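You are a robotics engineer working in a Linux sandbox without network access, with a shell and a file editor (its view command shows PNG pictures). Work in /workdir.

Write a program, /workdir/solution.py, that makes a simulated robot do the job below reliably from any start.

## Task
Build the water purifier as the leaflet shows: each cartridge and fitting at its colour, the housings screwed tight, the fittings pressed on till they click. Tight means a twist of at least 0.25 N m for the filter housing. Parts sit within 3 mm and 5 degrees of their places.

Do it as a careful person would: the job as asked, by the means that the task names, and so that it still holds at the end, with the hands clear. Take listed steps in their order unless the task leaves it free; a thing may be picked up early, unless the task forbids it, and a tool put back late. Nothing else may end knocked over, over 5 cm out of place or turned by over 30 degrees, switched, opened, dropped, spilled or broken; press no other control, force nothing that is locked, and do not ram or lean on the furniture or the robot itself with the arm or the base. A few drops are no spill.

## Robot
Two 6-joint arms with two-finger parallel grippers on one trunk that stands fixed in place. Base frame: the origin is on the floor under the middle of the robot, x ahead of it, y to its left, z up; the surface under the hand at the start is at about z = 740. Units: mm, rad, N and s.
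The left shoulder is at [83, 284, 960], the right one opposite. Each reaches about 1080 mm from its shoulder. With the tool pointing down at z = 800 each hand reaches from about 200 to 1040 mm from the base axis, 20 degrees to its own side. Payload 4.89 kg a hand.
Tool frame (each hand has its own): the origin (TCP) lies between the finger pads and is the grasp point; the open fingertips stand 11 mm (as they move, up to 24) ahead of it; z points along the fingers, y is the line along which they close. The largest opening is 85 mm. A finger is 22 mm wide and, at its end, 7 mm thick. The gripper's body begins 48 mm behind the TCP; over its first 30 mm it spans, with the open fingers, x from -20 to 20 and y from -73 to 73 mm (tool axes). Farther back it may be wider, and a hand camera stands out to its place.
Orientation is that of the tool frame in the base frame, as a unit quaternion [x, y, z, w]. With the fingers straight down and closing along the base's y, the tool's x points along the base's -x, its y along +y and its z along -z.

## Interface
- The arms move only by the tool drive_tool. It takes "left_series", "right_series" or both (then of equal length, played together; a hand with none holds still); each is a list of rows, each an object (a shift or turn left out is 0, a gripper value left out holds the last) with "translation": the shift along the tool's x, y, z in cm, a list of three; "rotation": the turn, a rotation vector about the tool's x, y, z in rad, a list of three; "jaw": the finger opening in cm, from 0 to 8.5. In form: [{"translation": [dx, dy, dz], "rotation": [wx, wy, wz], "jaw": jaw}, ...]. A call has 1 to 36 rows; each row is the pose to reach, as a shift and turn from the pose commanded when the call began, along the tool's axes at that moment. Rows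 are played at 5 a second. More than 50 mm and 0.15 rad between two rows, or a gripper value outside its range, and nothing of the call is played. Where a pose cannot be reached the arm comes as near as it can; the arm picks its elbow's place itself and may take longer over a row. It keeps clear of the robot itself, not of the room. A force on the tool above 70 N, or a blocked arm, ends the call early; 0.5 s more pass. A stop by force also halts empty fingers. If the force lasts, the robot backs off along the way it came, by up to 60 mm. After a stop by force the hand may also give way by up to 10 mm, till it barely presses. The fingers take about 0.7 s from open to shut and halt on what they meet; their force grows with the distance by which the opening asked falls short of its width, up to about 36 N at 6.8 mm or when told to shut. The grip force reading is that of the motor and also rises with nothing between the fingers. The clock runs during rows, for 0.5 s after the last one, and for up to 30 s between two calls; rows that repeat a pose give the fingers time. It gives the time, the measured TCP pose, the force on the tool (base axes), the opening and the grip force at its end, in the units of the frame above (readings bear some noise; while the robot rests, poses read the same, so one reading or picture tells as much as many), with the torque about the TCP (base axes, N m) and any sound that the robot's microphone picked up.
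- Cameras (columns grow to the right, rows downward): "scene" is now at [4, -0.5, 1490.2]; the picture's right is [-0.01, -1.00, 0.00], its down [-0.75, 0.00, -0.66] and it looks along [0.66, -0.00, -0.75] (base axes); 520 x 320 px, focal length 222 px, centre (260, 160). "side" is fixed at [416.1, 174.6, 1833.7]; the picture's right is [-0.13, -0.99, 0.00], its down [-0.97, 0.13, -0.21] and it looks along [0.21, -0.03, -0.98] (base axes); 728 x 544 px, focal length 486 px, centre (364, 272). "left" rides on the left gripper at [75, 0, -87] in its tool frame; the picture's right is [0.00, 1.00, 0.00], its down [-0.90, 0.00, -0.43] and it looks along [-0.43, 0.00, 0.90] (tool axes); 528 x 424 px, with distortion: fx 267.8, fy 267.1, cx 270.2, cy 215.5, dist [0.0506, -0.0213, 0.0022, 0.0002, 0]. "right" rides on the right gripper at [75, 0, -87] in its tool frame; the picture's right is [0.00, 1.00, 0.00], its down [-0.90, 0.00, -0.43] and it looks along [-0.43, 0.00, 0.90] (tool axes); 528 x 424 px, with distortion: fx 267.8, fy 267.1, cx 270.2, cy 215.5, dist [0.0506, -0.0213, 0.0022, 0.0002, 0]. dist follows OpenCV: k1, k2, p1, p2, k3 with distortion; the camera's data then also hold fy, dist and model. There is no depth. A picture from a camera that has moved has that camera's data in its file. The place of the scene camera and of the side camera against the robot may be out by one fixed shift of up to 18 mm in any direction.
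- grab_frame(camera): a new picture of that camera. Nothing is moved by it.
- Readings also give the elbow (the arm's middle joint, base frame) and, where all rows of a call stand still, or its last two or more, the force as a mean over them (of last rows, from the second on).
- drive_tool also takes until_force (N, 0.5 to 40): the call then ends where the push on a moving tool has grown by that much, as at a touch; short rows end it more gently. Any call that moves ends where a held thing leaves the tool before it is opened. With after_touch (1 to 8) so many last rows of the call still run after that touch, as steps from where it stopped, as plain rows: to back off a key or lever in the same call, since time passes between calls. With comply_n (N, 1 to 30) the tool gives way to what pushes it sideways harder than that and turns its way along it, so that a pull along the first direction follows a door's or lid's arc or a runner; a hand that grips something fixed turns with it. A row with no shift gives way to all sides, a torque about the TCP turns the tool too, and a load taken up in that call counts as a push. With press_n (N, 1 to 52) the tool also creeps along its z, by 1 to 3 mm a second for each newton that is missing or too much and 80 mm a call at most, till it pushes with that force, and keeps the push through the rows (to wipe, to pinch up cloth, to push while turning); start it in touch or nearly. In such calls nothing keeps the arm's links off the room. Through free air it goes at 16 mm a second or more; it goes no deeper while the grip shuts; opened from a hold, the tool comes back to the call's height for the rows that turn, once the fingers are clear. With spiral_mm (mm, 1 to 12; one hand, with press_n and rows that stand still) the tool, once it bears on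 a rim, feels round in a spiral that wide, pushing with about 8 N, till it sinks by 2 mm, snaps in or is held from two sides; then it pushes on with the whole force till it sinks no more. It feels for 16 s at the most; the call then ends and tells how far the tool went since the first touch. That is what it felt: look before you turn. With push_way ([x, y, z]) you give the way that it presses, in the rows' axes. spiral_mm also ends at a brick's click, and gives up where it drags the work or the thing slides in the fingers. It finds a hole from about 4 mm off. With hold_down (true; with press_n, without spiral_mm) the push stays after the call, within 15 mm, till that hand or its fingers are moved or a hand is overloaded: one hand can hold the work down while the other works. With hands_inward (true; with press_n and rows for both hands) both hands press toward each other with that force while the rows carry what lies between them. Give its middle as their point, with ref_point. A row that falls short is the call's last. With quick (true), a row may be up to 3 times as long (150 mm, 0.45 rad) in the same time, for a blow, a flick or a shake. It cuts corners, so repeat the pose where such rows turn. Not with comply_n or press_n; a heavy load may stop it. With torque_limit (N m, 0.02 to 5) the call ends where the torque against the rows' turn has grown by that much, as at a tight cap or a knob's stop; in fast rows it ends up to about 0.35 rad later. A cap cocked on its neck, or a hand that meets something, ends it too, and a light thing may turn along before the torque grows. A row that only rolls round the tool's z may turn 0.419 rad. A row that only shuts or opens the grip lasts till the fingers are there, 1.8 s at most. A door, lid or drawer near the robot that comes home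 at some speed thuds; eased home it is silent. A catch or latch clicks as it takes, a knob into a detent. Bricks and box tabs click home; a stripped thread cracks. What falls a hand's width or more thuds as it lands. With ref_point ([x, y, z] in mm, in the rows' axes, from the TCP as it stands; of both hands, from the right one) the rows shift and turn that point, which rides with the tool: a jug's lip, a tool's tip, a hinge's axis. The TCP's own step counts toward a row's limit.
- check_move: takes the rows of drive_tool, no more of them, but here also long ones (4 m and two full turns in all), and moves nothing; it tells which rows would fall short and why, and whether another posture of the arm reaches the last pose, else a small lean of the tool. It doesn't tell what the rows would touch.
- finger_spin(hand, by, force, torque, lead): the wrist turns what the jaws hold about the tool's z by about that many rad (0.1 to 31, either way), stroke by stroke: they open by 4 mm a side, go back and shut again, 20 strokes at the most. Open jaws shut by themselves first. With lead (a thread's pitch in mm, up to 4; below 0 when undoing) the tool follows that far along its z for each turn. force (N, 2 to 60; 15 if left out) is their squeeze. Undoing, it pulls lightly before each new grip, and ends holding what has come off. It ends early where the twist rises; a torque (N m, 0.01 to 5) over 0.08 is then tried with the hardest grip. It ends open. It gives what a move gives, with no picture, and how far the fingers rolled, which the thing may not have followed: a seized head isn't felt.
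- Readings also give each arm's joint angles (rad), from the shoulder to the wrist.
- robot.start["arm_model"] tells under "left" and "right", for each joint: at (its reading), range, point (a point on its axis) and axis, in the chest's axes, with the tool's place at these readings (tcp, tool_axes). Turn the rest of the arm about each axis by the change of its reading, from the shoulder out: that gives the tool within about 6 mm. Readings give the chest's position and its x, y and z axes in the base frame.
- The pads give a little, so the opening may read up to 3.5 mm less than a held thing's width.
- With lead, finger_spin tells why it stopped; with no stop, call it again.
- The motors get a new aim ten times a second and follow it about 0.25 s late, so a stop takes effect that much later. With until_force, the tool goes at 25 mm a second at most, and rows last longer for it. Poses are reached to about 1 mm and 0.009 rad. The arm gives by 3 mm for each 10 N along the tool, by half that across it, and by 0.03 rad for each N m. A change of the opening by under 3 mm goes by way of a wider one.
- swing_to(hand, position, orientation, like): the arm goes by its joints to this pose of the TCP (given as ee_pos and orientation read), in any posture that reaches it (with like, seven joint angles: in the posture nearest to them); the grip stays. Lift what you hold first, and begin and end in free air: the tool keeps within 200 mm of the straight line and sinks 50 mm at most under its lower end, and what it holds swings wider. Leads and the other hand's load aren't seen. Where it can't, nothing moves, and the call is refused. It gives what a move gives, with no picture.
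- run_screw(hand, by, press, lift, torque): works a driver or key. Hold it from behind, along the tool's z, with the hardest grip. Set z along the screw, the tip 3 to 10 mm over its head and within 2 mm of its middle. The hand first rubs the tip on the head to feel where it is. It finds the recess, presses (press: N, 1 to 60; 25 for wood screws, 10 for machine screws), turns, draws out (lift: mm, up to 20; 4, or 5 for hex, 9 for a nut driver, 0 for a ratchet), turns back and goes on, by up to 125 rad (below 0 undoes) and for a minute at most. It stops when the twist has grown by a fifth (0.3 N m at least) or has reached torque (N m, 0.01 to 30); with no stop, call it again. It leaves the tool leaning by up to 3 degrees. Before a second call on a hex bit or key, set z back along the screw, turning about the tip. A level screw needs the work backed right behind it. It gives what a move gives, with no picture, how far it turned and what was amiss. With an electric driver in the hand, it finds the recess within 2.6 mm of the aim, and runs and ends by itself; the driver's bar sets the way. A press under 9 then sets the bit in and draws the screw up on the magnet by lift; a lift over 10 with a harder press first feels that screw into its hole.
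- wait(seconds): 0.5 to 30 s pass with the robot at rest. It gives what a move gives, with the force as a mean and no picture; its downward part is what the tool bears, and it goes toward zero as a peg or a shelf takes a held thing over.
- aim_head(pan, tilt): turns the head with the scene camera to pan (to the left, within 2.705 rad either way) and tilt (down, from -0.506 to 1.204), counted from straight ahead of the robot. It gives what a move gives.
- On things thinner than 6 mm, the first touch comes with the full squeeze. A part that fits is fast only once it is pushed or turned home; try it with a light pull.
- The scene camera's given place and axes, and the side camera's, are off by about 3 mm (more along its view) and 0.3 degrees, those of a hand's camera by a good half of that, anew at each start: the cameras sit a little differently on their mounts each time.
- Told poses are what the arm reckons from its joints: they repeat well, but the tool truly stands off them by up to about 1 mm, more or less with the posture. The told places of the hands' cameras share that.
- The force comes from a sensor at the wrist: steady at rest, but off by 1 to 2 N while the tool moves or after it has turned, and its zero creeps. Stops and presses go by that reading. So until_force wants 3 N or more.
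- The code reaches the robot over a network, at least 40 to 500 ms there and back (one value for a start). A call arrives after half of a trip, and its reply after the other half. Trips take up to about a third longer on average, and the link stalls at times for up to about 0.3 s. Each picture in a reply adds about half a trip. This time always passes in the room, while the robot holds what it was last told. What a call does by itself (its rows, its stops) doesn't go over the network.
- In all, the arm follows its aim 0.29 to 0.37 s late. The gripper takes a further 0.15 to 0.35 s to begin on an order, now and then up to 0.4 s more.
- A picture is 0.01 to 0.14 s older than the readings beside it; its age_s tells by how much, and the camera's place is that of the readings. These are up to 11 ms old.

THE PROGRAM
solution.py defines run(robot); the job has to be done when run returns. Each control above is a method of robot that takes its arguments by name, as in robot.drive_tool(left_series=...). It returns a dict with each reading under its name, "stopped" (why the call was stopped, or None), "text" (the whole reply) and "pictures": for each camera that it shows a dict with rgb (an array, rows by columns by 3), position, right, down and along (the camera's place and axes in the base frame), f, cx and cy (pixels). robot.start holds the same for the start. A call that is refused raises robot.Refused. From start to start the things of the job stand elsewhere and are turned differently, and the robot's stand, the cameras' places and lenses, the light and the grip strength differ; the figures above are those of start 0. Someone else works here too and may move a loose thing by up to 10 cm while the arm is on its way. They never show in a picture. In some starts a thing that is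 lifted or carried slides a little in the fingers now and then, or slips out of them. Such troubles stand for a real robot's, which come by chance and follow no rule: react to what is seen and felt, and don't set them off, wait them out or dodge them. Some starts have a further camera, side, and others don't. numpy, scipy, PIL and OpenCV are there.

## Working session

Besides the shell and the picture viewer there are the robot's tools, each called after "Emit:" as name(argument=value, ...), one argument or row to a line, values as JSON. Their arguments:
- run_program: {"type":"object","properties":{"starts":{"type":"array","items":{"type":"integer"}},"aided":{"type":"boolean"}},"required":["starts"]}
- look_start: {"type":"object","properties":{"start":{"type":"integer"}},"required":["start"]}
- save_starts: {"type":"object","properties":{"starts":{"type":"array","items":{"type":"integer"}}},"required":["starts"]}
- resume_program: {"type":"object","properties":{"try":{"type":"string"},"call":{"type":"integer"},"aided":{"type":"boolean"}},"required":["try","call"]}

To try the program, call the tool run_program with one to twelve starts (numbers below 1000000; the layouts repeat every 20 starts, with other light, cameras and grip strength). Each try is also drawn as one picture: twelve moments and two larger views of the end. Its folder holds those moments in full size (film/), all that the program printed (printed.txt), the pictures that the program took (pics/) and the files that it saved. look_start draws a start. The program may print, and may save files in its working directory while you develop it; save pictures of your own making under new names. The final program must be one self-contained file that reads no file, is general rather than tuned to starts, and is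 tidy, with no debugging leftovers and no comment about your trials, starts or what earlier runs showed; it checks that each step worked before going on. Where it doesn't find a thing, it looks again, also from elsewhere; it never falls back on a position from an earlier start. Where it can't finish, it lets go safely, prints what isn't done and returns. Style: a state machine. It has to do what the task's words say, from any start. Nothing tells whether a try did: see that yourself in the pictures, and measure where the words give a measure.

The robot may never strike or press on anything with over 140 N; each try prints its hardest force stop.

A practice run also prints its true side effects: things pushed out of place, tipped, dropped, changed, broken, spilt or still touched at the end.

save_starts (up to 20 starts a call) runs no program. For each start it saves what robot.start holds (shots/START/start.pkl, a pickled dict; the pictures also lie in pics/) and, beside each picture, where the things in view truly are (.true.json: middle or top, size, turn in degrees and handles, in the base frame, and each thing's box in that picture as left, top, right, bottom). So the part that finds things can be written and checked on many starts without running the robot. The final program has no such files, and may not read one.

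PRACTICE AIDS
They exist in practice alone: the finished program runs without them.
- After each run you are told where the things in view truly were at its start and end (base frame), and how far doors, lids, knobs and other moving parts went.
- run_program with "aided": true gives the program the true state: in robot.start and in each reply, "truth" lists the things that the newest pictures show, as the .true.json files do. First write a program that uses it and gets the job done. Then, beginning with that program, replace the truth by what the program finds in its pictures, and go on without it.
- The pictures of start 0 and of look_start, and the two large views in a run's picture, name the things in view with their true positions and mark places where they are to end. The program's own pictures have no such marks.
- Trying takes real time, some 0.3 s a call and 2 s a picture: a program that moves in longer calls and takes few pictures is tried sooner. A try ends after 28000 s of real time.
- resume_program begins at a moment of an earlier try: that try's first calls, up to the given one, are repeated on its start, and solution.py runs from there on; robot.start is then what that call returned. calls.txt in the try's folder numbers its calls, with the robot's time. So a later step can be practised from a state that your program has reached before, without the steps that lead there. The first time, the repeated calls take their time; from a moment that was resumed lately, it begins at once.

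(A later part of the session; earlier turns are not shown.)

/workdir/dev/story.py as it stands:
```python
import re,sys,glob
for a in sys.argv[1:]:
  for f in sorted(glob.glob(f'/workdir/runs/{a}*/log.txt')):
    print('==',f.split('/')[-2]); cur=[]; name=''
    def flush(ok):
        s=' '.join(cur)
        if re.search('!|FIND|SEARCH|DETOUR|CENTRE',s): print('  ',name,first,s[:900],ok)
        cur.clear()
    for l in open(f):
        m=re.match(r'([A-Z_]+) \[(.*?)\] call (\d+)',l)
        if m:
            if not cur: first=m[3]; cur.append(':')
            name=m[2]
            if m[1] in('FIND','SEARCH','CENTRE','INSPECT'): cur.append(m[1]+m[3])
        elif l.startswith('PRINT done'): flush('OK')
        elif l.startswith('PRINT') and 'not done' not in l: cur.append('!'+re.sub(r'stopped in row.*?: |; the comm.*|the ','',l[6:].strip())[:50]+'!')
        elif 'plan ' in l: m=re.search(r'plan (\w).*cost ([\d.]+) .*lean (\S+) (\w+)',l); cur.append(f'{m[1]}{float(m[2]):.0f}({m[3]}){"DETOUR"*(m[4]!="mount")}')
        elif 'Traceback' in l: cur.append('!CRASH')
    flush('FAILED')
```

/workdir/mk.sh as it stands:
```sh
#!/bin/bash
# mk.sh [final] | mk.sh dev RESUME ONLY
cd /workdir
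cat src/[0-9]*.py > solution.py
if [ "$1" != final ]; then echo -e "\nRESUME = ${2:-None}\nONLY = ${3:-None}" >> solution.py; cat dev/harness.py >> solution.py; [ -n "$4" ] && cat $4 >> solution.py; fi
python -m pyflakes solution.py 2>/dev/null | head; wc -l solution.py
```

```bash
cd /workdir; python dev/story.py 047; tail -1 runs/047_start305/log.txt; awk '/CHOOSE \[spout\]/{f=1} /CHOOSE \[inlet/{f=0} f' runs/047_start305/log.txt | cut -c1-220 | head -120
```

```text
== 047_start305
   filter housing 152 : INSPECT152 r0(0/0) CENTRE176 !housing bears 0.44 N m! OK
   filter housing 204 : INSPECT204 l0(0/0) CENTRE227 !housing bears 0.75 N m! OK
   filter housing 256 : INSPECT256 l0(0/0) CENTRE278 !housing bears 0.56 N m! OK
   pressure gauge 323 : r11(19/45)DETOUR r1(0/0) OK
END t=779.0 real=1427 left=[]
CHOOSE [spout] call 356
    plan left spout at [ 555.5 -323.6  808.1] cost 2.0 w7.9 lean 4/0 mount [664.8 -84.  772. ] cpu 0.2
AIM [spout] call 356
  357 t703 r 17  p[ 382.6 -499.6 1250.9] r-0.66 F[ 0.5 -0.3  0.2] Tz-0.02 w46.4 g0  
  358 t704 l 1 jaw20  p[ 381.7  330.4 1250.4] r-0.14 F[ 2.3 -5.2  0.5] Tz-0.04 w19.6 g0  
  359 t711 l 28  p[ 534.5 -280.8  979.8] r-2.05 F[  3.4 -15.3   2. ] Tz0.09 w19.6 g0  
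  360 t712 l 3  p[ 544.3 -326.1  961.8] r-2.19 F[  2.9 -14.7   1.5] Tz0.09 w19.6 g0  
  361 pic left
      fit spout v1 w3 d[0.6 0.8 0. ] r[-0.   0.   2.6] q0.59
      fit spout v1 w3 d[0. 0. 0.] r[ 0. -0.  0.] q0.59
      fit spout v1 w3 d[ 0. -0.  0.] r[ 0. -0.  0.] q0.59
  362 t714 l 3  p[ 569.1 -320.5  921.7] r-2.17 F[  3.  -15.6   1.3] Tz0.1 w19.6 g0  
  363 pic left
      fit spout v2 w3 d[ 0. -0.  0.] r[-0.  -0.   0.2] q0.60
      fit spout v2 w3 d[ 0.1 -0.5  0. ] r[0.  0.  0.9] q0.60
      fit spout v2 w6 d[-1.3  1.3  0.8] r[ 0.4 -1.4 -3.1] q0.79
      fit spout v1 w3 d[ 0. -0.  0.] r[-0.   0.   0.1] q0.82
GRASP [spout] call 363
  364 t721 l 29 {'until_force': 6} p[ 570.2 -321.   855.5] r-2.21 F[0.6 0.2 0.7] Tz0.0 w19.6 g0  
  365 t722 l 1 jaw0  p[ 570.2 -320.9  855.7] r-2.21 F[0.3 0.2 0.8] Tz0.0 w7.9 g26  
LIFT [spout] call 365
  366 t723 l 4  p[ 570.6 -320.9  890.9] r-2.22 F[ 0.   0.3 -1. ] Tz-0.01 w7.9 g26  
CARRY [spout] call 366
  367 t726 l 12  p[ 664.2  -90.6 1020.1] r-1.03 F[-0.5  2.4 -0.2] Tz0.01 w7.9 g25  
  368 pic left
      fit ? v1 w3 d[-0.7  1.3  0. ] r[0.  0.  0.2] q0.73
      fit ? v1 w3 d[-0.  0.  0.] r[0. 0. 0.] q0.73
ALIGN [spout] call 368
  369 t729 l 4  p[663.2 -89.7 908.9] r-1.03 F[ 0.2  3.  -0.3] Tz0.01 w7.9 g26  
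  370 pic left
      fit ? v1 w3 d[ 0.4 -0.2  0. ] r[ 0.   0.  -0.2] q0.70
      fit ? v1 w3 d[ 0. -0.  0.] r[ 0.  0. -0.] q0.70
      fit spout v2 w1 d[-0.   0.6  0. ] r[ 0. -0. -0.] q0.64
      fit spout v2 w1 d[-0.   3.7  0. ] r[ 0. -0. -0.] q0.60
      fit spout v2 w4 d[ 0.  -0.7 -7.3] r[2.8 0.  0.4] q0.66
INSERT [spout] call 370
  371 t733 l 14 {'until_force': 6} p[664.2 -88.8 891.5] r-1.03 F[-3.9  4.8 -0.4] Tz-0.02 w7.9 g25 STOP touch heard: snap
PRESS [spout] call 371
  372 t735 l 3  p[664.1 -88.9 891.5] r-1.03 F[-1.9  6.   3.1] Tz-0.03 w7.9 g26  
  373 t736 l 1 jaw20  p[664.1 -88.8 891.5] r-1.03 F[0.1 0.6 0.2] Tz-0.01 w19.9 g0  
  374 t738 l 6  p[664.8 -90.3 957.3] r-1.03 F[-0.9  0.   0. ] Tz-0.01 w19.9 g0  
VERIFY [spout] call 374
  375 pic left
      fit ? v1 w3 d[ 0.  -0.1  0. ] r[0.  0.  0.3] q0.70
      fit ? v1 w3 d[-0.  0.  0.] r[0. 0. 0.] q0.70
      fit spout v1 w3 d[-1. -0.  0.] r[0.  0.  0.1] q0.82
      fit spout v1 w3 d[-0.   3.8  0. ] r[ 0.   0.  -0.4] q0.78
      fit spout v1 w6 d[0.3 0.1 5.8] r[ 5.  -0.3  0.1] q0.67
PRINT done: spout
```

```bash
cd /workdir; echo 'SLIPS = ((14,),)' > /tmp/s14.py; ./mk.sh dev None "[14]" /tmp/s14.py; grep -l "did not get the spout" runs/*/log.txt | head -20; grep -h -A4 "^GRASP \[spout" runs/04[0-4]*/log.txt | grep "jaw0" | cut -c1-120 | head -40
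```

```text
2323 solution.py
  362 t866 r 1 jaw0  p[ 686.4 -290.9  854.6] r-0.02 F[-0.3  0.2 -0.2] Tz0.02 w8.0 g44  
  356 t714 r 1 jaw0  p[ 687.5 -441.1  854.9] r-0.27 F[-0.5 -0.2 -0.1] Tz0.01 w8.2 g36  
  367 t746 l 1 jaw0  p[ 532.2 -261.4  854.2] r-2.34 F[0.  0.5 0.4] Tz-0.02 w8.0 g24  
  380 t766 l 1 jaw0  p[ 571.7 -321.2  854.3] r-2.21 F[0.2 0.6 1.3] Tz0.01 w8.0 g42  
  363 t831 r 1 jaw0  p[ 588.9 -440.7  854.9] r2.81 F[-0.6  0.1  0.3] Tz-0.01 w8.1 g31  
  371 t757 r 1 jaw0  p[ 737.7 -491.1  854.5] r2.83 F[ 0.   0.3 -0.3] Tz0.0 w8.1 g42  
  393 t1009 r 1 jaw0  p[ 682.4 -329.   854.7] r-0.14 F[-0.2  0.5  0.2] Tz-0.01 w8.1 g28  
  357 t758 r 1 jaw0  p[ 624.8 -507.8  854.6] r2.77 F[ 0.4  0.2 -0.4] Tz0.0 w8.0 g38  
  351 t749 l 1 jaw0  p[ 588.4 -290.4  854.3] r-2.35 F[0.1 0.2 0.1] Tz-0.01 w8.0 g39  
  392 t915 r 1 jaw0  p[ 736.8 -391.2  854.4] r-0.18 F[0.  1.8 0.6] Tz0.0 w7.9 g21  
  438 t897 r 1 jaw0  p[ 737.7 -390.2  854.4] r-0.17 F[-0.4  0.   0.3] Tz-0.01 w8.1 g21  
  391 t769 r 1 jaw0  p[ 737.9 -490.1  854.8] r-0.31 F[-0.5 -0.4  0.4] Tz0.01 w7.9 g24  
```

```bash
cd /workdir; for f in runs/*/log.txt; do awk -v f=$(basename $(dirname $f)) '/ plan /{p=$0} /^GRASP \[spout/{g=1} g&&/jaw0/{ if (p !~ /w7.9 lean [0-9]\//) {split(p,a,"cost"); print f, substr(a[2],1,34), $0}; g=0}' $f; done | cut -c1-170 | tail -50
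```

```text
020_start61  3.0 w7.9 lean 14/10 mount [576.8    461 t914 l 1 jaw0  p[ 635.3 -290.6  854.3] r-2.34 F[ 0.3 -0.5  0.2] Tz0.0 w8.1 g20  
021_start72  5.1 w7.9 lean 13/0 mount [ 759.4    461 t916 r 1 jaw0  p[ 729.4 -404.3  859.9] r-0.33 F[ 0.  -2.6  0.5] Tz-0.06 w8.8 g38  
021_start72  10.2 w19 lean 30/60 mount [ 759.    476 t946 r 1 jaw0  p[ 720.5 -327.3  772.1] r0.78 F[-0.4 -0.6  0.3] Tz0.05 w18.9 g38  
021_start73  11.5 w19 lean 30/60 mount [ 459.8   488 t994 r 1 jaw0  p[ 473.4 -368.   772.2] r2.39 F[-0.2  0.5  0.2] Tz-0.04 w18.9 g23  
021_start73  13.6 w19 lean 30/60 mount [ 459.9   556 t1121 r 1 jaw0  p[ 482.2 -375.3  772. ] r-0.64 F[ 0.4 -0.3  0.1] Tz0.04 w19.1 g23  
021_start74  22.9 w19 lean 30/30 DETOUR [384.9   475 t1056 r 1 jaw0  p[ 536.2 -202.7  772. ] r0.74 F[-0.4 -0.1  0.2] Tz-0.05 w18.9 g29  
021_start74  13.4 w19 lean 30/60 mount [498.7    504 t1122 r 1 jaw0  p[ 529.  -191.1  772.8] r-1.87 F[0.2 0.2 0.3] Tz-0.02 w18.9 g28  
022_start70  14.2 w19 lean 30/60 DETOUR [ 640.   411 t851 r 1 jaw0  p[ 567.3 -413.8  772.1] r-0.92 F[ 0.3 -0.2  0.6] Tz0.02 w18.8 g44  
022_start78  4.0 w7.9 lean 14/10 mount [501.     475 t969 l 1 jaw0  p[ 579.5 -353.8  854.3] r-2.30 F[ 0.  -0.2 -0.3] Tz0.03 w8.0 g27  
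026_start81  3.3 w7.9 lean 14/10 mount [575.     339 t747 l 1 jaw0  p[ 635.8 -290.6  854.5] r-2.35 F[ 0.4 -0.2  0.5] Tz0.02 w8.1 g43  
026_start85  5.2 w7.9 lean 12/0 mount [664.1 -   494 t1196 r 1 jaw0  p[ 570.7 -299.   856.3] r-0.00 F[1. 0. 1.] Tz-0.03 w8.1 g22  hardest press of base, trunk or arm so f
026_start85  19.1 w19 lean 45/45 DETOUR [ 585.   560 t1361 r 1 jaw0  p[ 585.1 -281.4  770.5] r0.65 F[0.1 0.  1. ] Tz-0.01 w18.9 g22  hardest press of base, trunk or arm s
027_start118  4.0 w7.9 lean 14/10 mount [503.2    395 t898 l 1 jaw0  p[ 581.1 -353.7  854.2] r-2.33 F[ 0.1 -0.3 -0.4] Tz-0.01 w8.2 g40  
038_start220  4.9 w7.9 lean 24/20 mount [616.     425 t1014 l 1 jaw0  p[ 687.4 -289.7  854.3] r-2.40 F[ 0.  -0.3  0.3] Tz-0.08 w8.0 g45  
038_start220  5.6 w19 lean 30/30 mount [616.  -   456 t1088 r 1 jaw0  p[ 695.3 -303.   788.1] r-1.66 F[-1.7 -0.4  0.5] Tz-0.1 w18.6 g45  
```

Emit:
run_program(
  starts=[245,246,247,248,249,250,251,252],
  aided=true,
)

```text
start 245: the program ran to its end; ended at 355 s after 136 calls; force stops 0; side effects: none; picture: runs/048_start245/film.png
truly, at the start (base frame, mm): purifier base middle [566.0, -45.0, 768.0], turned 0.0 degrees; sealing ring middle [483.0, 380.0, 754.0], turned -90.0 degrees; sediment cartridge middle [536.0, -408.0, 789.0], turned -101.0 degrees; top bung middle [401.0, 239.0, 750.0], turned -29.0 degrees; sealing ring middle [483.0, 290.0, 754.0], turned -90.0 degrees; carbon cartridge middle [568.0, -231.0, 789.0], turned -108.0 degrees; top bung middle [398.0, 313.0, 750.0], turned -145.0 degrees; sealing ring middle [483.0, 200.0, 754.0], turned -90.0 degrees; membrane cartridge middle [644.0, -277.0, 789.0], turned 51.0 degrees; top bung middle [569.0, 88.0, 750.0], turned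 107.0 degrees; filter housing middle [791.0, 371.0, 797.0], turned -148.0 degrees; filter housing middle [662.0, 318.0, 801.0], turned 144.0 degrees; filter housing middle [659.0, 193.0, 801.0], turned -34.0 degrees; inlet elbow middle [677.0, -211.0, 760.0], turned 47.0 degrees; pressure gauge middle [759.0, -413.0, 755.0], turned -85.0 degrees; tap knob middle [421.0, -328.0, 757.0], turned -57.0 degrees
truly, at the end (base frame, mm): purifier base middle [566.0, -45.0, 768.0], turned 0.0 degrees; sealing ring middle [483.0, 380.0, 754.0], turned -90.0 degrees; sediment cartridge middle [539.0, -407.0, 789.0], turned -101.0 degrees; top bung middle [401.0, 239.0, 750.0], turned -29.0 degrees; sealing ring middle [483.0, 290.0, 754.0], turned -90.0 degrees; carbon cartridge middle [571.0, -229.0, 789.0], turned -108.0 degrees; top bung middle [398.0, 313.0, 750.0], turned -145.0 degrees; sealing ring middle [483.0, 200.0, 754.0], turned -90.0 degrees; membrane cartridge middle [652.0, -276.0, 789.0], turned 56.0 degrees; top bung middle [569.0, 88.0, 750.0], turned 107.0 degrees; filter housing middle [791.0, 371.0, 797.0], turned -148.0 degrees; filter housing middle [662.0, 318.0, 801.0], turned 144.0 degrees; filter housing middle [659.0, 193.0, 801.0], turned -34.0 degrees; inlet elbow middle [679.0, -208.0, 760.0], turned 48.0 degrees; pressure gauge middle [759.0, -413.0, 755.0], turned -85.0 degrees; tap knob middle [423.0, -328.0, 757.0], turned -57.0 degrees
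END t=355.4 left=[]

start 246: the program ran to its end; ended at 186 s after 78 calls; force stops 0; side effects: none; picture: runs/048_start246/film.png
truly, at the start (base frame, mm): purifier base middle [716.0, -128.0, 768.0], turned -2.0 degrees; sealing ring middle [618.0, 253.0, 754.0], turned -92.0 degrees; sediment cartridge middle [772.0, -644.0, 785.0], turned -120.0 degrees; top bung middle [670.0, 186.0, 754.0], turned 174.0 degrees; sealing ring middle [614.0, 163.0, 754.0], turned -92.0 degrees; carbon cartridge middle [807.0, -328.0, 789.0], turned -170.0 degrees; top bung middle [822.0, 96.0, 754.0], turned 105.0 degrees; sealing ring middle [610.0, 73.0, 754.0], turned -92.0 degrees; membrane cartridge middle [926.0, -399.0, 785.0], turned 31.0 degrees; top bung middle [736.0, 289.0, 754.0], turned 174.0 degrees; filter housing middle [745.0, 377.0, 797.0], turned -148.0 degrees; filter housing middle [749.0, 166.0, 801.0], turned 128.0 degrees; filter housing middle [1019.0, 173.0, 797.0], turned -95.0 degrees; inlet elbow middle [683.0, -611.0, 756.0], turned 155.0 degrees; pressure gauge middle [562.0, -493.0, 754.0], turned 41.0 degrees; tap knob middle [548.0, -437.0, 753.0], turned 30.0 degrees
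truly, at the end (base frame, mm): purifier base middle [716.0, -129.0, 768.0], turned -2.0 degrees; sealing ring middle [618.0, 253.0, 754.0], turned -92.0 degrees; sediment cartridge middle [772.0, -644.0, 785.0], turned -120.0 degrees; top bung middle [670.0, 186.0, 754.0], turned 174.0 degrees; sealing ring middle [614.0, 163.0, 754.0], turned -92.0 degrees; carbon cartridge middle [807.0, -328.0, 789.0], turned -170.0 degrees; top bung middle [822.0, 96.0, 754.0], turned 105.0 degrees; sealing ring middle [610.0, 73.0, 754.0], turned -92.0 degrees; membrane cartridge middle [926.0, -399.0, 785.0], turned 31.0 degrees; top bung middle [736.0, 289.0, 754.0], turned 174.0 degrees; filter housing middle [745.0, 377.0, 797.0], turned -148.0 degrees; filter housing middle [749.0, 166.0, 801.0], turned 128.0 degrees; filter housing middle [1019.0, 173.0, 797.0], turned -95.0 degrees; inlet elbow middle [683.0, -611.0, 756.0], turned 155.0 degrees; pressure gauge middle [562.0, -493.0, 754.0], turned 41.0 degrees; tap knob middle [548.0, -437.0, 753.0], turned 30.0 degrees
END t=185.5 left=[]

start 247: the program ran to its end; ended at 406 s after 148 calls; force stops 0; side effects: none; picture: runs/048_start247/film.png
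truly, at the start (base frame, mm): purifier base middle [588.0, -110.0, 768.0], turned 116.0 degrees; sealing ring middle [483.0, 280.0, 754.0], turned -90.0 degrees; sediment cartridge middle [650.0, -465.0, 789.0], turned -178.0 degrees; top bung middle [506.0, 375.0, 750.0], turned 60.0 degrees; sealing ring middle [483.0, 190.0, 754.0], turned -90.0 degrees; carbon cartridge middle [677.0, -368.0, 789.0], turned 92.0 degrees; top bung middle [398.0, 188.0, 752.0], turned -86.0 degrees; sealing ring middle [483.0, 100.0, 754.0], turned -90.0 degrees; membrane cartridge middle [709.0, -439.0, 789.0], turned -65.0 degrees; top bung middle [548.0, 65.0, 754.0], turned 38.0 degrees; filter housing middle [664.0, 230.0, 801.0], turned 88.0 degrees; filter housing middle [855.0, 138.0, 797.0], turned -33.0 degrees; filter housing middle [675.0, 86.0, 801.0], turned -176.0 degrees; inlet elbow middle [529.0, -583.0, 756.0], turned -137.0 degrees; pressure gauge middle [435.0, -433.0, 758.0], turned -114.0 degrees; tap knob middle [672.0, -606.0, 753.0], turned -101.0 degrees
truly, at the end (base frame, mm): purifier base middle [588.0, -109.0, 768.0], turned 116.0 degrees; sealing ring middle [483.0, 280.0, 754.0], turned -90.0 degrees; sediment cartridge middle [680.0, -515.0, 768.0], turned -139.0 degrees; top bung middle [506.0, 375.0, 750.0], turned 60.0 degrees; sealing ring middle [483.0, 190.0, 754.0], turned -90.0 degrees; carbon cartridge middle [671.0, -437.0, 763.0], turned -145.0 degrees; top bung middle [398.0, 188.0, 752.0], turned -86.0 degrees; sealing ring middle [483.0, 100.0, 754.0], turned -90.0 degrees; membrane cartridge middle [782.0, -520.0, 759.0], turned -150.0 degrees; top bung middle [548.0, 65.0, 754.0], turned 38.0 degrees; filter housing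 middle [664.0, 230.0, 801.0], turned 88.0 degrees; filter housing middle [855.0, 138.0, 797.0], turned -33.0 degrees; filter housing middle [675.0, 86.0, 801.0], turned -176.0 degrees; inlet elbow middle [529.0, -583.0, 756.0], turned -137.0 degrees; pressure gauge middle [436.0, -426.0, 758.0], turned -114.0 degrees; tap knob middle [672.0, -606.0, 753.0], turned -101.0 degrees
END t=406.0 left=[]

start 248: the program ran to its end; ended at 203 s after 83 calls; force stops 0; side effects: none; picture: runs/048_start248/film.png
truly, at the start (base frame, mm): purifier base middle [736.0, -175.0, 768.0], turned -17.0 degrees; sealing ring middle [633.0, 230.0, 754.0], turned -90.0 degrees; sediment cartridge middle [903.0, -664.0, 785.0], turned 89.0 degrees; top bung middle [549.0, 74.0, 750.0], turned 130.0 degrees; sealing ring middle [633.0, 140.0, 754.0], turned -90.0 degrees; carbon cartridge middle [755.0, -438.0, 789.0], turned 27.0 degrees; top bung middle [641.0, 338.0, 750.0], turned -121.0 degrees; sealing ring middle [633.0, 50.0, 754.0], turned -90.0 degrees; membrane cartridge middle [984.0, -475.0, 785.0], turned 153.0 degrees; top bung middle [740.0, 326.0, 750.0], turned -133.0 degrees; filter housing middle [1004.0, 211.0, 797.0], turned 148.0 degrees; filter housing middle [806.0, 183.0, 801.0], turned 86.0 degrees; filter housing middle [774.0, 41.0, 801.0], turned -76.0 degrees; inlet elbow middle [552.0, -246.0, 756.0], turned -55.0 degrees; pressure gauge middle [776.0, -339.0, 758.0], turned -132.0 degrees; tap knob middle [696.0, -580.0, 757.0], turned -120.0 degrees
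truly, at the end (base frame, mm): purifier base middle [736.0, -175.0, 768.0], turned -17.0 degrees; sealing ring middle [633.0, 230.0, 754.0], turned -90.0 degrees; sediment cartridge middle [903.0, -664.0, 785.0], turned 89.0 degrees; top bung middle [549.0, 74.0, 750.0], turned 130.0 degrees; sealing ring middle [633.0, 140.0, 754.0], turned -90.0 degrees; carbon cartridge middle [755.0, -438.0, 789.0], turned 27.0 degrees; top bung middle [641.0, 338.0, 750.0], turned -121.0 degrees; sealing ring middle [633.0, 50.0, 754.0], turned -90.0 degrees; membrane cartridge middle [984.0, -475.0, 785.0], turned 153.0 degrees; top bung middle [740.0, 326.0, 750.0], turned -133.0 degrees; filter housing middle [1004.0, 211.0, 797.0], turned 148.0 degrees; filter housing middle [806.0, 183.0, 801.0], turned 86.0 degrees; filter housing middle [774.0, 41.0, 801.0], turned -76.0 degrees; inlet elbow middle [552.0, -246.0, 756.0], turned -55.0 degrees; pressure gauge middle [776.0, -339.0, 758.0], turned -132.0 degrees; tap knob middle [696.0, -580.0, 757.0], turned -120.0 degrees
END t=203.1 left=[]

start 249: the program ran to its end; ended at 176 s after 66 calls; force stops 0; side effects: none; picture: runs/048_start249/film.png
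truly, at the start (base frame, mm): purifier base middle [629.0, -3.0, 768.0], turned 175.0 degrees; sealing ring middle [563.0, 357.0, 754.0], turned -87.0 degrees; sediment cartridge middle [934.0, -499.0, 785.0], turned -89.0 degrees; top bung middle [866.0, 354.0, 750.0], turned -111.0 degrees; sealing ring middle [568.0, 267.0, 754.0], turned -87.0 degrees; carbon cartridge middle [760.0, -223.0, 789.0], turned 172.0 degrees; top bung middle [671.0, 519.0, 750.0], turned -107.0 degrees; sealing ring middle [572.0, 177.0, 754.0], turned -87.0 degrees; membrane cartridge middle [737.0, -383.0, 789.0], turned -4.0 degrees; top bung middle [674.0, 145.0, 754.0], turned 139.0 degrees; filter housing middle [713.0, 378.0, 801.0], turned 144.0 degrees; filter housing middle [720.0, 276.0, 801.0], turned 145.0 degrees; filter housing middle [791.0, 178.0, 801.0], turned 28.0 degrees; inlet elbow middle [587.0, -211.0, 760.0], turned -63.0 degrees; pressure gauge middle [508.0, -395.0, 754.0], turned 104.0 degrees; tap knob middle [607.0, -110.0, 753.0], turned 91.0 degrees
truly, at the end (base frame, mm): purifier base middle [629.0, -3.0, 768.0], turned 175.0 degrees; sealing ring middle [563.0, 357.0, 754.0], turned -87.0 degrees; sediment cartridge middle [934.0, -499.0, 785.0], turned -89.0 degrees; top bung middle [866.0, 354.0, 750.0], turned -111.0 degrees; sealing ring middle [568.0, 267.0, 754.0], turned -87.0 degrees; carbon cartridge middle [760.0, -223.0, 789.0], turned 172.0 degrees; top bung middle [671.0, 519.0, 750.0], turned -107.0 degrees; sealing ring middle [572.0, 177.0, 754.0], turned -87.0 degrees; membrane cartridge middle [737.0, -383.0, 789.0], turned -4.0 degrees; top bung middle [674.0, 145.0, 754.0], turned 139.0 degrees; filter housing middle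 [713.0, 378.0, 801.0], turned 144.0 degrees; filter housing middle [720.0, 276.0, 801.0], turned 145.0 degrees; filter housing middle [791.0, 178.0, 801.0], turned 28.0 degrees; inlet elbow middle [587.0, -211.0, 760.0], turned -63.0 degrees; pressure gauge middle [508.0, -395.0, 754.0], turned 104.0 degrees; tap knob middle [607.0, -110.0, 753.0], turned 91.0 degrees
END t=176.2 left=[]

start 250: the program ran to its end; ended at 166 s after 67 calls; force stops 0; side effects: none; picture: runs/048_start250/film.png
truly, at the start (base frame, mm): purifier base middle [632.0, -141.0, 768.0], turned -164.0 degrees; sealing ring middle [536.0, 222.0, 754.0], turned -89.0 degrees; sediment cartridge middle [879.0, -577.0, 785.0], turned -34.0 degrees; top bung middle [691.0, 347.0, 750.0], turned -20.0 degrees; sealing ring middle [537.0, 132.0, 754.0], turned -89.0 degrees; carbon cartridge middle [818.0, -384.0, 785.0], turned -98.0 degrees; top bung middle [545.0, 335.0, 750.0], turned -131.0 degrees; sealing ring middle [537.0, 42.0, 754.0], turned -89.0 degrees; membrane cartridge middle [713.0, -532.0, 789.0], turned -62.0 degrees; top bung middle [459.0, 157.0, 750.0], turned -102.0 degrees; filter housing middle [875.0, 250.0, 797.0], turned -113.0 degrees; filter housing middle [746.0, 213.0, 801.0], turned -59.0 degrees; filter housing middle [757.0, 93.0, 801.0], turned -74.0 degrees; inlet elbow middle [450.0, -178.0, 756.0], turned -87.0 degrees; pressure gauge middle [551.0, -603.0, 758.0], turned -137.0 degrees; tap knob middle [562.0, -293.0, 753.0], turned -145.0 degrees
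truly, at the end (base frame, mm): purifier base middle [631.0, -141.0, 768.0], turned -164.0 degrees; sealing ring middle [536.0, 222.0, 754.0], turned -89.0 degrees; sediment cartridge middle [879.0, -577.0, 785.0], turned -34.0 degrees; top bung middle [691.0, 347.0, 750.0], turned -20.0 degrees; sealing ring middle [537.0, 132.0, 754.0], turned -89.0 degrees; carbon cartridge middle [818.0, -384.0, 785.0], turned -98.0 degrees; top bung middle [545.0, 335.0, 750.0], turned -131.0 degrees; sealing ring middle [537.0, 42.0, 754.0], turned -89.0 degrees; membrane cartridge middle [713.0, -532.0, 789.0], turned -62.0 degrees; top bung middle [459.0, 157.0, 750.0], turned -102.0 degrees; filter housing middle [875.0, 250.0, 797.0], turned -113.0 degrees; filter housing middle [746.0, 213.0, 801.0], turned -59.0 degrees; filter housing middle [757.0, 93.0, 801.0], turned -74.0 degrees; inlet elbow middle [450.0, -178.0, 756.0], turned -87.0 degrees; pressure gauge middle [551.0, -603.0, 758.0], turned -137.0 degrees; tap knob middle [562.0, -293.0, 753.0], turned -145.0 degrees
END t=165.5 left=[]

start 251: the program ran to its end; ended at 172 s after 71 calls; force stops 0; side effects: none; picture: runs/048_start251/film.png
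truly, at the start (base frame, mm): purifier base middle [599.0, 47.0, 768.0], turned 4.0 degrees; sealing ring middle [483.0, 430.0, 754.0], turned -90.0 degrees; sediment cartridge middle [825.0, -359.0, 785.0], turned 89.0 degrees; top bung middle [767.0, 427.0, 750.0], turned 121.0 degrees; sealing ring middle [483.0, 340.0, 754.0], turned -90.0 degrees; carbon cartridge middle [665.0, -166.0, 789.0], turned 149.0 degrees; top bung middle [455.0, 514.0, 750.0], turned -6.0 degrees; sealing ring middle [483.0, 250.0, 754.0], turned -90.0 degrees; membrane cartridge middle [794.0, -220.0, 785.0], turned 69.0 degrees; top bung middle [640.0, 182.0, 750.0], turned 150.0 degrees; filter housing middle [704.0, 446.0, 801.0], turned 174.0 degrees; filter housing middle [589.0, 382.0, 801.0], turned -130.0 degrees; filter housing middle [637.0, 265.0, 801.0], turned -144.0 degrees; inlet elbow middle [548.0, -205.0, 760.0], turned 172.0 degrees; pressure gauge middle [723.0, -144.0, 758.0], turned -94.0 degrees; tap knob middle [399.0, -181.0, 753.0], turned 62.0 degrees
truly, at the end (base frame, mm): purifier base middle [599.0, 47.0, 768.0], turned 4.0 degrees; sealing ring middle [483.0, 430.0, 754.0], turned -90.0 degrees; sediment cartridge middle [825.0, -359.0, 785.0], turned 89.0 degrees; top bung middle [767.0, 427.0, 750.0], turned 121.0 degrees; sealing ring middle [483.0, 340.0, 754.0], turned -90.0 degrees; carbon cartridge middle [665.0, -166.0, 789.0], turned 149.0 degrees; top bung middle [455.0, 514.0, 750.0], turned -6.0 degrees; sealing ring middle [483.0, 250.0, 754.0], turned -90.0 degrees; membrane cartridge middle [794.0, -220.0, 785.0], turned 69.0 degrees; top bung middle [640.0, 182.0, 750.0], turned 150.0 degrees; filter housing middle [704.0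, 446.0, 801.0], turned 174.0 degrees; filter housing middle [589.0, 382.0, 801.0], turned -130.0 degrees; filter housing middle [637.0, 265.0, 801.0], turned -144.0 degrees; inlet elbow middle [548.0, -205.0, 760.0], turned 172.0 degrees; pressure gauge middle [723.0, -144.0, 758.0], turned -94.0 degrees; tap knob middle [399.0, -181.0, 753.0], turned 62.0 degrees
END t=171.6 left=[]

start 252: the program ran to its end; ended at 272 s after 141 calls; force stops 0; side effects: none; picture: runs/048_start252/film.png
truly, at the start (base frame, mm): purifier base middle [793.0, -67.0, 768.0], turned -84.0 degrees; sealing ring middle [610.0, 329.0, 754.0], turned -85.0 degrees; sediment cartridge middle [795.0, -456.0, 789.0], turned 123.0 degrees; top bung middle [630.0, 3.0, 750.0], turned 113.0 degrees; sealing ring middle [617.0, 240.0, 754.0], turned -85.0 degrees; carbon cartridge middle [778.0, -252.0, 789.0], turned 102.0 degrees; top bung middle [641.0, 52.0, 750.0], turned 108.0 degrees; sealing ring middle [625.0, 151.0, 754.0], turned -85.0 degrees; membrane cartridge middle [856.0, -340.0, 789.0], turned 123.0 degrees; top bung middle [830.0, 391.0, 754.0], turned -131.0 degrees; filter housing middle [761.0, 341.0, 801.0], turned 43.0 degrees; filter housing middle [703.0, 256.0, 801.0], turned 171.0 degrees; filter housing middle [832.0, 183.0, 801.0], turned -72.0 degrees; inlet elbow middle [733.0, -467.0, 760.0], turned -71.0 degrees; pressure gauge middle [633.0, -231.0, 758.0], turned -170.0 degrees; tap knob middle [578.0, -122.0, 753.0], turned 23.0 degrees
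truly, at the end (base frame, mm): purifier base middle [793.0, -67.0, 768.0], turned -84.0 degrees; sealing ring middle [610.0, 329.0, 754.0], turned -85.0 degrees; sediment cartridge middle [795.0, -456.0, 789.0], turned 123.0 degrees; top bung middle [630.0, 3.0, 750.0], turned 113.0 degrees; sealing ring middle [617.0, 240.0, 754.0], turned -85.0 degrees; carbon cartridge middle [778.0, -252.0, 789.0], turned 102.0 degrees; top bung middle [641.0, 52.0, 750.0], turned 108.0 degrees; sealing ring middle [625.0, 151.0, 754.0], turned -85.0 degrees; membrane cartridge middle [856.0, -340.0, 789.0], turned 123.0 degrees; top bung middle [830.0, 391.0, 754.0], turned -131.0 degrees; filter housing middle [761.0, 341.0, 801.0], turned 43.0 degrees; filter housing middle [703.0, 256.0, 801.0], turned 171.0 degrees; filter housing middle [832.0, 183.0, 801.0], turned -72.0 degrees; inlet elbow middle [732.0, -466.0, 760.0], turned -71.0 degrees; pressure gauge middle [633.0, -230.0, 758.0], turned -170.0 degrees; tap knob middle [578.0, -122.0, 753.0], turned 23.0 degrees
END t=272.4 left=['spout']
```

```bash
cd /workdir; python dev/story.py 048; grep -h "^END" runs/048*/log.txt; nproc; uptime
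```

```text
== 048_start245
   spout 0 : l2(4/0) !carry: INJECTED slip! FIND25 r13(0/0)DETOUR !grasp: fingers did not get spout! FIND40 r29(0/0)DETOUR !grasp: fingers did not get spout! FIND54 r32(0/0)DETOUR FIND74 r14(30/60)DETOUR r1(3/0) FIND100 SEARCH104 l4(4/0) OK
== 048_start246
   spout 0 : r2(4/0) !carry: INJECTED slip! FIND25 r18(45/45)DETOUR !grasp: fingers met something! FIND37 r23(45/45)DETOUR FIND56 r1(9/0) OK
== 048_start247
   spout 0 : r2(4/0) !carry: INJECTED slip! FIND25 r10(0/0)DETOUR !grasp: fingers did not get spout! FIND39 l10(0/0)DETOUR FIND49 r13(0/0)DETOUR !grasp: fingers did not get spout! FIND64 l13(0/0)DETOUR !grasp: fingers did not get spout! FIND79 SEARCH84 r26(0/0)DETOUR r14(30/60)DETOUR r0(4/0) OK
== 048_start248
   spout 0 : r2(4/0) !carry: INJECTED slip! FIND25 r13(0/0)DETOUR r12(0/0)DETOUR !grasp: fingers did not get spout! FIND41 r14(30/60)DETOUR FIND61 r1(10/0) OK
== 048_start249
   spout 0 : r5(4/0) !carry: INJECTED slip! FIND24 r21(30/60)DETOUR FIND44 r1(9/0) OK
== 048_start250
   spout 0 : r2(4/0) !carry: INJECTED slip! FIND25 r15(30/60)DETOUR FIND45 r1(8/0) OK
== 048_start251
   spout 0 : l1(4/0) !carry: INJECTED slip! FIND25 r14(30/60)DETOUR FIND48 r1(4/0) OK
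== 048_start252
   spout 0 : r4(4/0) !carry: INJECTED slip! FIND24 r5(11/0) r10(3/10) r12(8/16)DETOUR r6(30/30) FAILED
END t=355.4 real=777 left=[]
END t=185.5 real=383 left=[]
END t=406.0 real=803 left=[]
END t=203.1 real=430 left=[]
END t=176.2 real=372 left=[]
END t=165.5 real=344 left=[]
END t=171.6 real=376 left=[]
END t=272.4 real=620 left=['spout']
2
 15:27:31 up 17:19,  0 users,  load average: 0.07, 0.64, 0.96
```

```bash
cd /workdir; awk '/^FIND/{f=1} f' runs/048_start252/log.txt | grep -v "fit ?" | grep -v " pic " | cut -c1-190 | head -150
```

```text
FIND [spout] call 24
  25 t65 r 4  p[ 767.6 -282.6 1020.6] r0.00 F[-0.3 -0.5 -0.2] Tz-0.02 w0.0 g35  
  27 t67 r 5  p[ 722.3 -424.  1019.6] r-0.21 F[ 0.1 -0.3 -0.2] Tz-0.01 w0.0 g35  
    =>  | base 
CHOOSE [spout] call 28
    plan right spout at [ 714.2 -389.3  804.3] cost 4.9 w7.9 lean 11/0 mount [ 761.4 -168.6  772. ] cpu 0.0
AIM [spout] call 28
  29 t73 r 1 jaw20  p[ 722.  -423.7 1019.9] r-0.21 F[ 0.1 -0.2 -0.1] Tz-0.01 w20.0 g0  
  30 t75 r 4  p[ 717.2 -349.7  960. ] r-0.03 F[0.1 0.1 0.5] Tz0.01 w20.0 g0  
      fit spout v1 w3 d[1.3 0.4 0. ] r[-0.   0.  -0.3] q0.71
      fit spout v1 w3 d[0.2 0.1 0. ] r[-0.   0.  -0.3] q0.72
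      fit spout v1 w3 d[ 0. -0.  0.] r[-0.  0.  0.] q0.73
  32 t77 r 3  p[ 714.1 -394.   918.7] r-0.09 F[0.2 0.5 0.5] Tz0.0 w20.0 g0  
      fit spout v2 w3 d[-0.3  0.1  0. ] r[0. 0. 0.] q0.70
      fit spout v2 w3 d[-0. -0.  0.] r[-0.  0.  0.] q0.70
      fit spout v2 w6 d[ 1.5 -0.5 -2.1] r[0.1 1.2 0.1] q0.71
      fit spout v1 w3 d[ 0.5 -0.1  0. ] r[-0.   0.   0.1] q0.66
    =>  | base 
GRASP [spout] call 33
  34 t84 r 28 {'until_force': 6} p[ 727.3 -392.1  853.2] r-0.09 F[-0.3 -0.4  0.5] Tz0.0 w20.0 g0  
  35 t85 r 1 jaw0  p[ 727.3 -391.9  853.2] r-0.10 F[-0.4  0.7  0.3] Tz0.02 w7.9 g43  
    =>  | base 
LIFT [spout] call 35
  36 t87 r 4  p[ 727.  -392.1  888.2] r-0.10 F[-0.2 -0.4 -1.2] Tz-0.01 w7.9 g43  
    =>  | base 
CARRY [spout] call 36
  37 t90 r 9  p[ 756.  -169.  1020.7] r0.07 F[ 0.1 -1.8 -1.2] Tz-0.01 w7.9 g43  
  39 t93 r 9  p[ 814.3   -8.7 1020. ] r0.34 F[-0.4 -1.1 -0.7] Tz0.01 w7.9 g43  
  41 t96 r 8  p[ 791.6 -136.3 1019.9] r0.20 F[-0.7 -1.  -0.7] Tz0.01 w7.9 g43  
    =>  | base ERR[-1.   0.2  1.5] tilt 0/0 yaw -84.3/-84.0
BACK_OFF [spout] call 42
  43 t98 r wait {'seconds': 1} p[ 791.6 -136.2 1019.9] r0.20 F[-0.6 -1.2 -0.8] Tz0.0 w7.9 g43  
    =>  | base 
RECOVER [spout] call 43
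    =>  | base 
CARRY [spout] call 43
  44 t99 r 3  p[ 754.9 -170.  1020.5] r0.06 F[ 0. -1. -1.] Tz0.01 w7.9 g43  
  46 t103 r 9  p[ 814.6   -8.2 1019.5] r0.34 F[-0.4 -1.4 -0.7] Tz0.0 w7.9 g42  
  48 t106 r 8  p[ 792.  -137.2 1020.9] r0.19 F[-0.6 -0.9 -0.6] Tz-0.01 w7.9 g42  
    =>  | base ERR[-1.3  0.   1.5] tilt 0/0 yaw -84.4/-84.0
BACK_OFF [spout] call 49
  50 t108 r wait {'seconds': 1} p[ 792.  -137.1 1021. ] r0.19 F[-0.3 -1.  -0.7] Tz-0.01 w7.9 g43  
    =>  | base 
RECOVER [spout] call 50
    =>  | base 
CARRY [spout] call 50
  51 t109 r 3  p[ 754.2 -169.7 1020. ] r0.07 F[ 0.  -1.  -1.1] Tz0.01 w7.9 g43  
  53 t113 r 9  p[ 813.2   -8.6 1019.8] r0.34 F[-0.4 -0.8 -0.5] Tz0.0 w7.9 g42  
  55 t116 r 8  p[ 791.8 -137.1 1019.8] r0.20 F[-0.1 -1.  -0.7] Tz-0.01 w7.9 g43  
    =>  | base ERR[-1.5  0.4  1.5] tilt 0/0 yaw -84.4/-84.0
BACK_OFF [spout] call 56
  57 t118 r wait {'seconds': 1} p[ 791.9 -136.9 1019.9] r0.20 F[-0.3 -1.2 -1. ] Tz-0.01 w7.9 g43  
    =>  | base 
RECOVER [spout] call 57
    =>  | base 
CARRY [spout] call 57
  58 t121 r 11  p[ 726.9 -392.2  903.3] r-0.09 F[-0.1 -1.1 -0.6] Tz0.03 w7.9 g43  
    =>  | base ERR[-1.5  0.4  1.5] tilt 0/0 yaw -84.4/-84.0
ALIGN [spout] call 59
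  60 t122 r 2  p[ 727.1 -392.1  877.9] r-0.09 F[-0.3 -0.2  0.1] Tz-0.01 w7.9 g42  
      fit spout v2 w1 d[-0.  0. -0.] r[-0. -0.  0.] q0.53
      fit spout v2 w1 d[-0.  0. -0.] r[-0. -0.  0.] q0.53
      fit spout v2 w4 d[ 0.7 -0.3  6.5] r[0.1 3.1 0.7] q0.60
    =>  | base ERR[-1.5  0.4  1.5] tilt 0/0 yaw -84.4/-84.0
SET_DOWN [spout] call 61
  62 t126 r 13 {'until_force': 6} p[ 726.7 -391.7  852.6] r-0.08 F[0.5 0.1 0.3] Tz0.02 w7.9 g43 STOP touch 
  63 t128 r 1 jaw20  p[ 726.  -391.5  852.5] r-0.08 F[ 0.1  0.5 -0.5] Tz0.0 w19.6 g0  
  64 t130 r 6  p[ 713.6 -393.4  918.8] r-0.09 F[ 0.2 -0.2 -0.7] Tz0.0 w19.6 g0  
      fit spout v1 w3 d[-0.6  0.3  0. ] r[-0.  -0.  -0.5] q0.66
      fit spout v1 w3 d[ 1.7 -0.2  0. ] r[ 0.  -0.  -0.1] q0.69
      fit spout v1 w3 d[-0.1 -0.   0. ] r[-0.  0.  0.] q0.65
    =>  | base 
CHOOSE [spout] call 65
    =>  | base 
CHOOSE [spout] call 65
    plan right spout at [ 715.1 -388.3  804.9] cost 9.9 w7.9 lean 3/10 mount [ 761.1 -168.7  772. ] cpu 0.5
AIM [spout] call 65
  66 t133 r 3  p[ 729.6 -350.1  957.7] r-0.02 F[ 0.  -0.3 -0.5] Tz0.0 w19.6 g0  
      fit spout v1 w3 d[ 1.3 -0.7  0. ] r[ 0.   0.  -0.7] q0.61
      fit spout v1 w3 d[0. 0. 0.] r[-0.   0.  -0.1] q0.60
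      fit spout v1 w3 d[ 0.1 -0.   0. ] r[-0.  -0.  -0.1] q0.61
  68 t135 r 3  p[ 727.7 -394.5  915.7] r-0.07 F[-0.3  0.2 -0.6] Tz0.0 w19.6 g0  
      fit spout v2 w3 d[-1.3  0.7  0. ] r[-0.   0.   0.6] q0.59
      fit spout v2 w3 d[-0.  0.  0.] r[-0. -0.  0.] q0.59
      fit spout v2 w6 d[-0.1 -0.1  2.4] r[0.  1.5 0.2] q0.68
      fit spout v1 w3 d[-0.4  0.1  0. ] r[-0.   0.   0.1] q0.64
    =>  | base 
GRASP [spout] call 69
  70 t142 r 27 {'until_force': 6} p[ 727.1 -391.7  852.6] r-0.08 F[ 0.6 -0.7  0.4] Tz0.02 w19.6 g0  
  71 t143 r 1 jaw0  p[ 726.8 -391.6  852.7] r-0.08 F[ 0.4 -0.2  0.6] Tz0.02 w7.9 g42  
    =>  | base 
LIFT [spout] call 71
  72 t145 r 4  p[ 727.2 -391.8  887.9] r-0.08 F[ 0.3 -0.8 -1.1] Tz0.0 w7.9 g43  
    =>  | base 
CARRY [spout] call 72
  73 t147 r 9  p[ 754.9 -169.6 1020.7] r0.06 F[ 0.3 -1.5 -1.3] Tz-0.02 w7.9 g43  
  75 t151 r 9  p[ 815.    -7.9 1019.3] r0.34 F[ 0.5 -0.9 -0.1] Tz0.01 w7.9 g43  
  77 t154 r 8  p[ 791.5 -137.3 1021.1] r0.20 F[ 0.5 -1.2 -0.3] Tz0.03 w7.9 g43  
    =>  | base ERR[-1.7  0.5  1.5] tilt 0/0 yaw -84.4/-84.0
BACK_OFF [spout] call 78
  79 t156 r wait {'seconds': 1} p[ 791.5 -137.2 1021. ] r0.20 F[ 0.1 -0.9 -0.6] Tz0.03 w7.9 g43  
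    =>  | base 
RECOVER [spout] call 79
    =>  | base 
CARRY [spout] call 79
  80 t159 r 11  p[ 728.4 -392.   903.7] r-0.08 F[ 0.7 -0.6 -0.6] Tz0.02 w7.9 g43  
    =>  | base ERR[-1.7  0.5  1.5] tilt 0/0 yaw -84.4/-84.0
ALIGN [spout] call 81
  82 t160 r 2  p[ 726.7 -391.9  877.7] r-0.07 F[ 0.8 -0.5  0. ] Tz0.02 w7.9 g43  
      fit spout v2 w1 d[ 3.5 -0.4  0.1] r[-0.  0.  0.] q0.55
      fit spout v2 w1 d[ 0.4 -0.   0. ] r[-0.  0.  0.] q0.56
      fit spout v2 w4 d[-3.1  0.2  3. ] r[0.9 8.4 0.1] q0.79
    =>  | base ERR[-1.7  0.5  1.5] tilt 0/0 yaw -84.4/-84.0
SET_DOWN [spout] call 83
  84 t163 r 13 {'until_force': 6} p[ 727.9 -391.1  865.7] r-0.07 F[-0.4 -0.5  0.9] Tz-0.01 w7.9 g43 STOP touch 
  85 t170 r 6 {'press_n': 10, 'spiral_mm': 4} p[ 732.1 -390.9  856. ] r-0.06 F[ 0.2 -0.6  1.1] Tz0.0 w7.9 g42 STOP sank the right: [4.2, 0.2, -9.8]
  86 t172 r 1 jaw20  p[ 732.2 -390.9  856. ] r-0.06 F[-0.5  0.1  0. ] Tz0.0 w19.6 g0  
  87 t174 r 6  p[ 729.6 -392.6  918.8] r-0.06 F[ 0.   0.  -0.6] Tz-0.01 w19.6 g0  
      fit spout v1 w3 d[-5.5 -1.3  0. ] r[-0.   0.   0.2] q0.60
      fit spout v1 w3 d[-5.5  0.7  0. ] r[-0.  -0.   0.2] q0.58
      fit spout v1 w3 d[-0.7  0.1  0. ] r[-0.  -0.   0.1] q0.56
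    =>  | base 
CHOOSE [spout] call 88
    =>  | base 
CHOOSE [spout] call 88
    plan right spout at [ 715.4 -389.1  804.4] cost 11.7 w19 lean 8/16 DETOUR [ 751.  -388.5  744.7] cpu 0.4
AIM [spout] call 88
  89 t176 r 1 jaw31  p[ 729.6 -392.6  918.6] r-0.06 F[-0.1 -0.2 -0.7] Tz-0.01 w30.8 g0  
  90 t178 r 3  p[ 773.9 -354.   948.1] r-0.01 F[-0.2 -0.3 -0.6] Tz-0.03 w30.8 g0  
      fit spout v1 w3 d[ 0.4 -1.2  0. ] r[-0. -0. -1.] q0.46
      fit spout v1 w3 d[0. 0. 0.] r[-0.  0.  0.] q0.47
      fit spout v1 w3 d[0.1 0.  0. ] r[ 0.  0. -0.] q0.47
  92 t180 r 3  p[ 769.1 -401.6  906.5] r-0.06 F[-0.2  0.1  0. ] Tz0.01 w30.8 g0  
      fit spout v2 w3 d[0.3 0.4 0. ] r[-0.   0.  -0.2] q0.45
      fit spout v2 w3 d[0.1 0.3 0. ] r[-0.   0.   0.8] q0.45
      fit spout v2 w6 d[-1.   1.4  1.9] r[1.3 2.2 0.9] q0.69
      fit spout v1 w3 d[ 0.2 -0.   0. ] r[-0.   0.   0.1] q0.77
    =>  | base 
GRASP [spout] call 93
  94 t187 r 32 {'until_force': 6} p[ 752.4 -391.4  791.8] r-0.07 F[ 0.2 -0.3  0.2] Tz0.0 w30.8 g0  
  95 t189 r 1 jaw0  p[ 752.4 -391.5  792. ] r-0.07 F[ 0.3 -0.7  0.3] Tz0.0 w18.7 g43  
    =>  | base 
LIFT [spout] call 95
  96 t190 r 4  p[ 751.6 -391.4  827.4] r-0.07 F[ 0.  -0.1 -1.1] Tz-0.03 w18.7 g43  
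    =>  | base 
CARRY [spout] call 96
  97 t192 r 6  p[ 754.3 -391.8  839.5] r0.56 F[-0.6  1.4 -0.4] Tz0.0 w18.7 g43  
    =>  | base ERR[-1.7  0.5  1.5] tilt 0/0 yaw -84.4/-84.0
ALIGN [spout] call 98
  99 t194 r 2  p[ 753.9 -391.7  815.2] r0.56 F[-0.4  1.1  0.3] Tz0.02 w18.7 g43  
```

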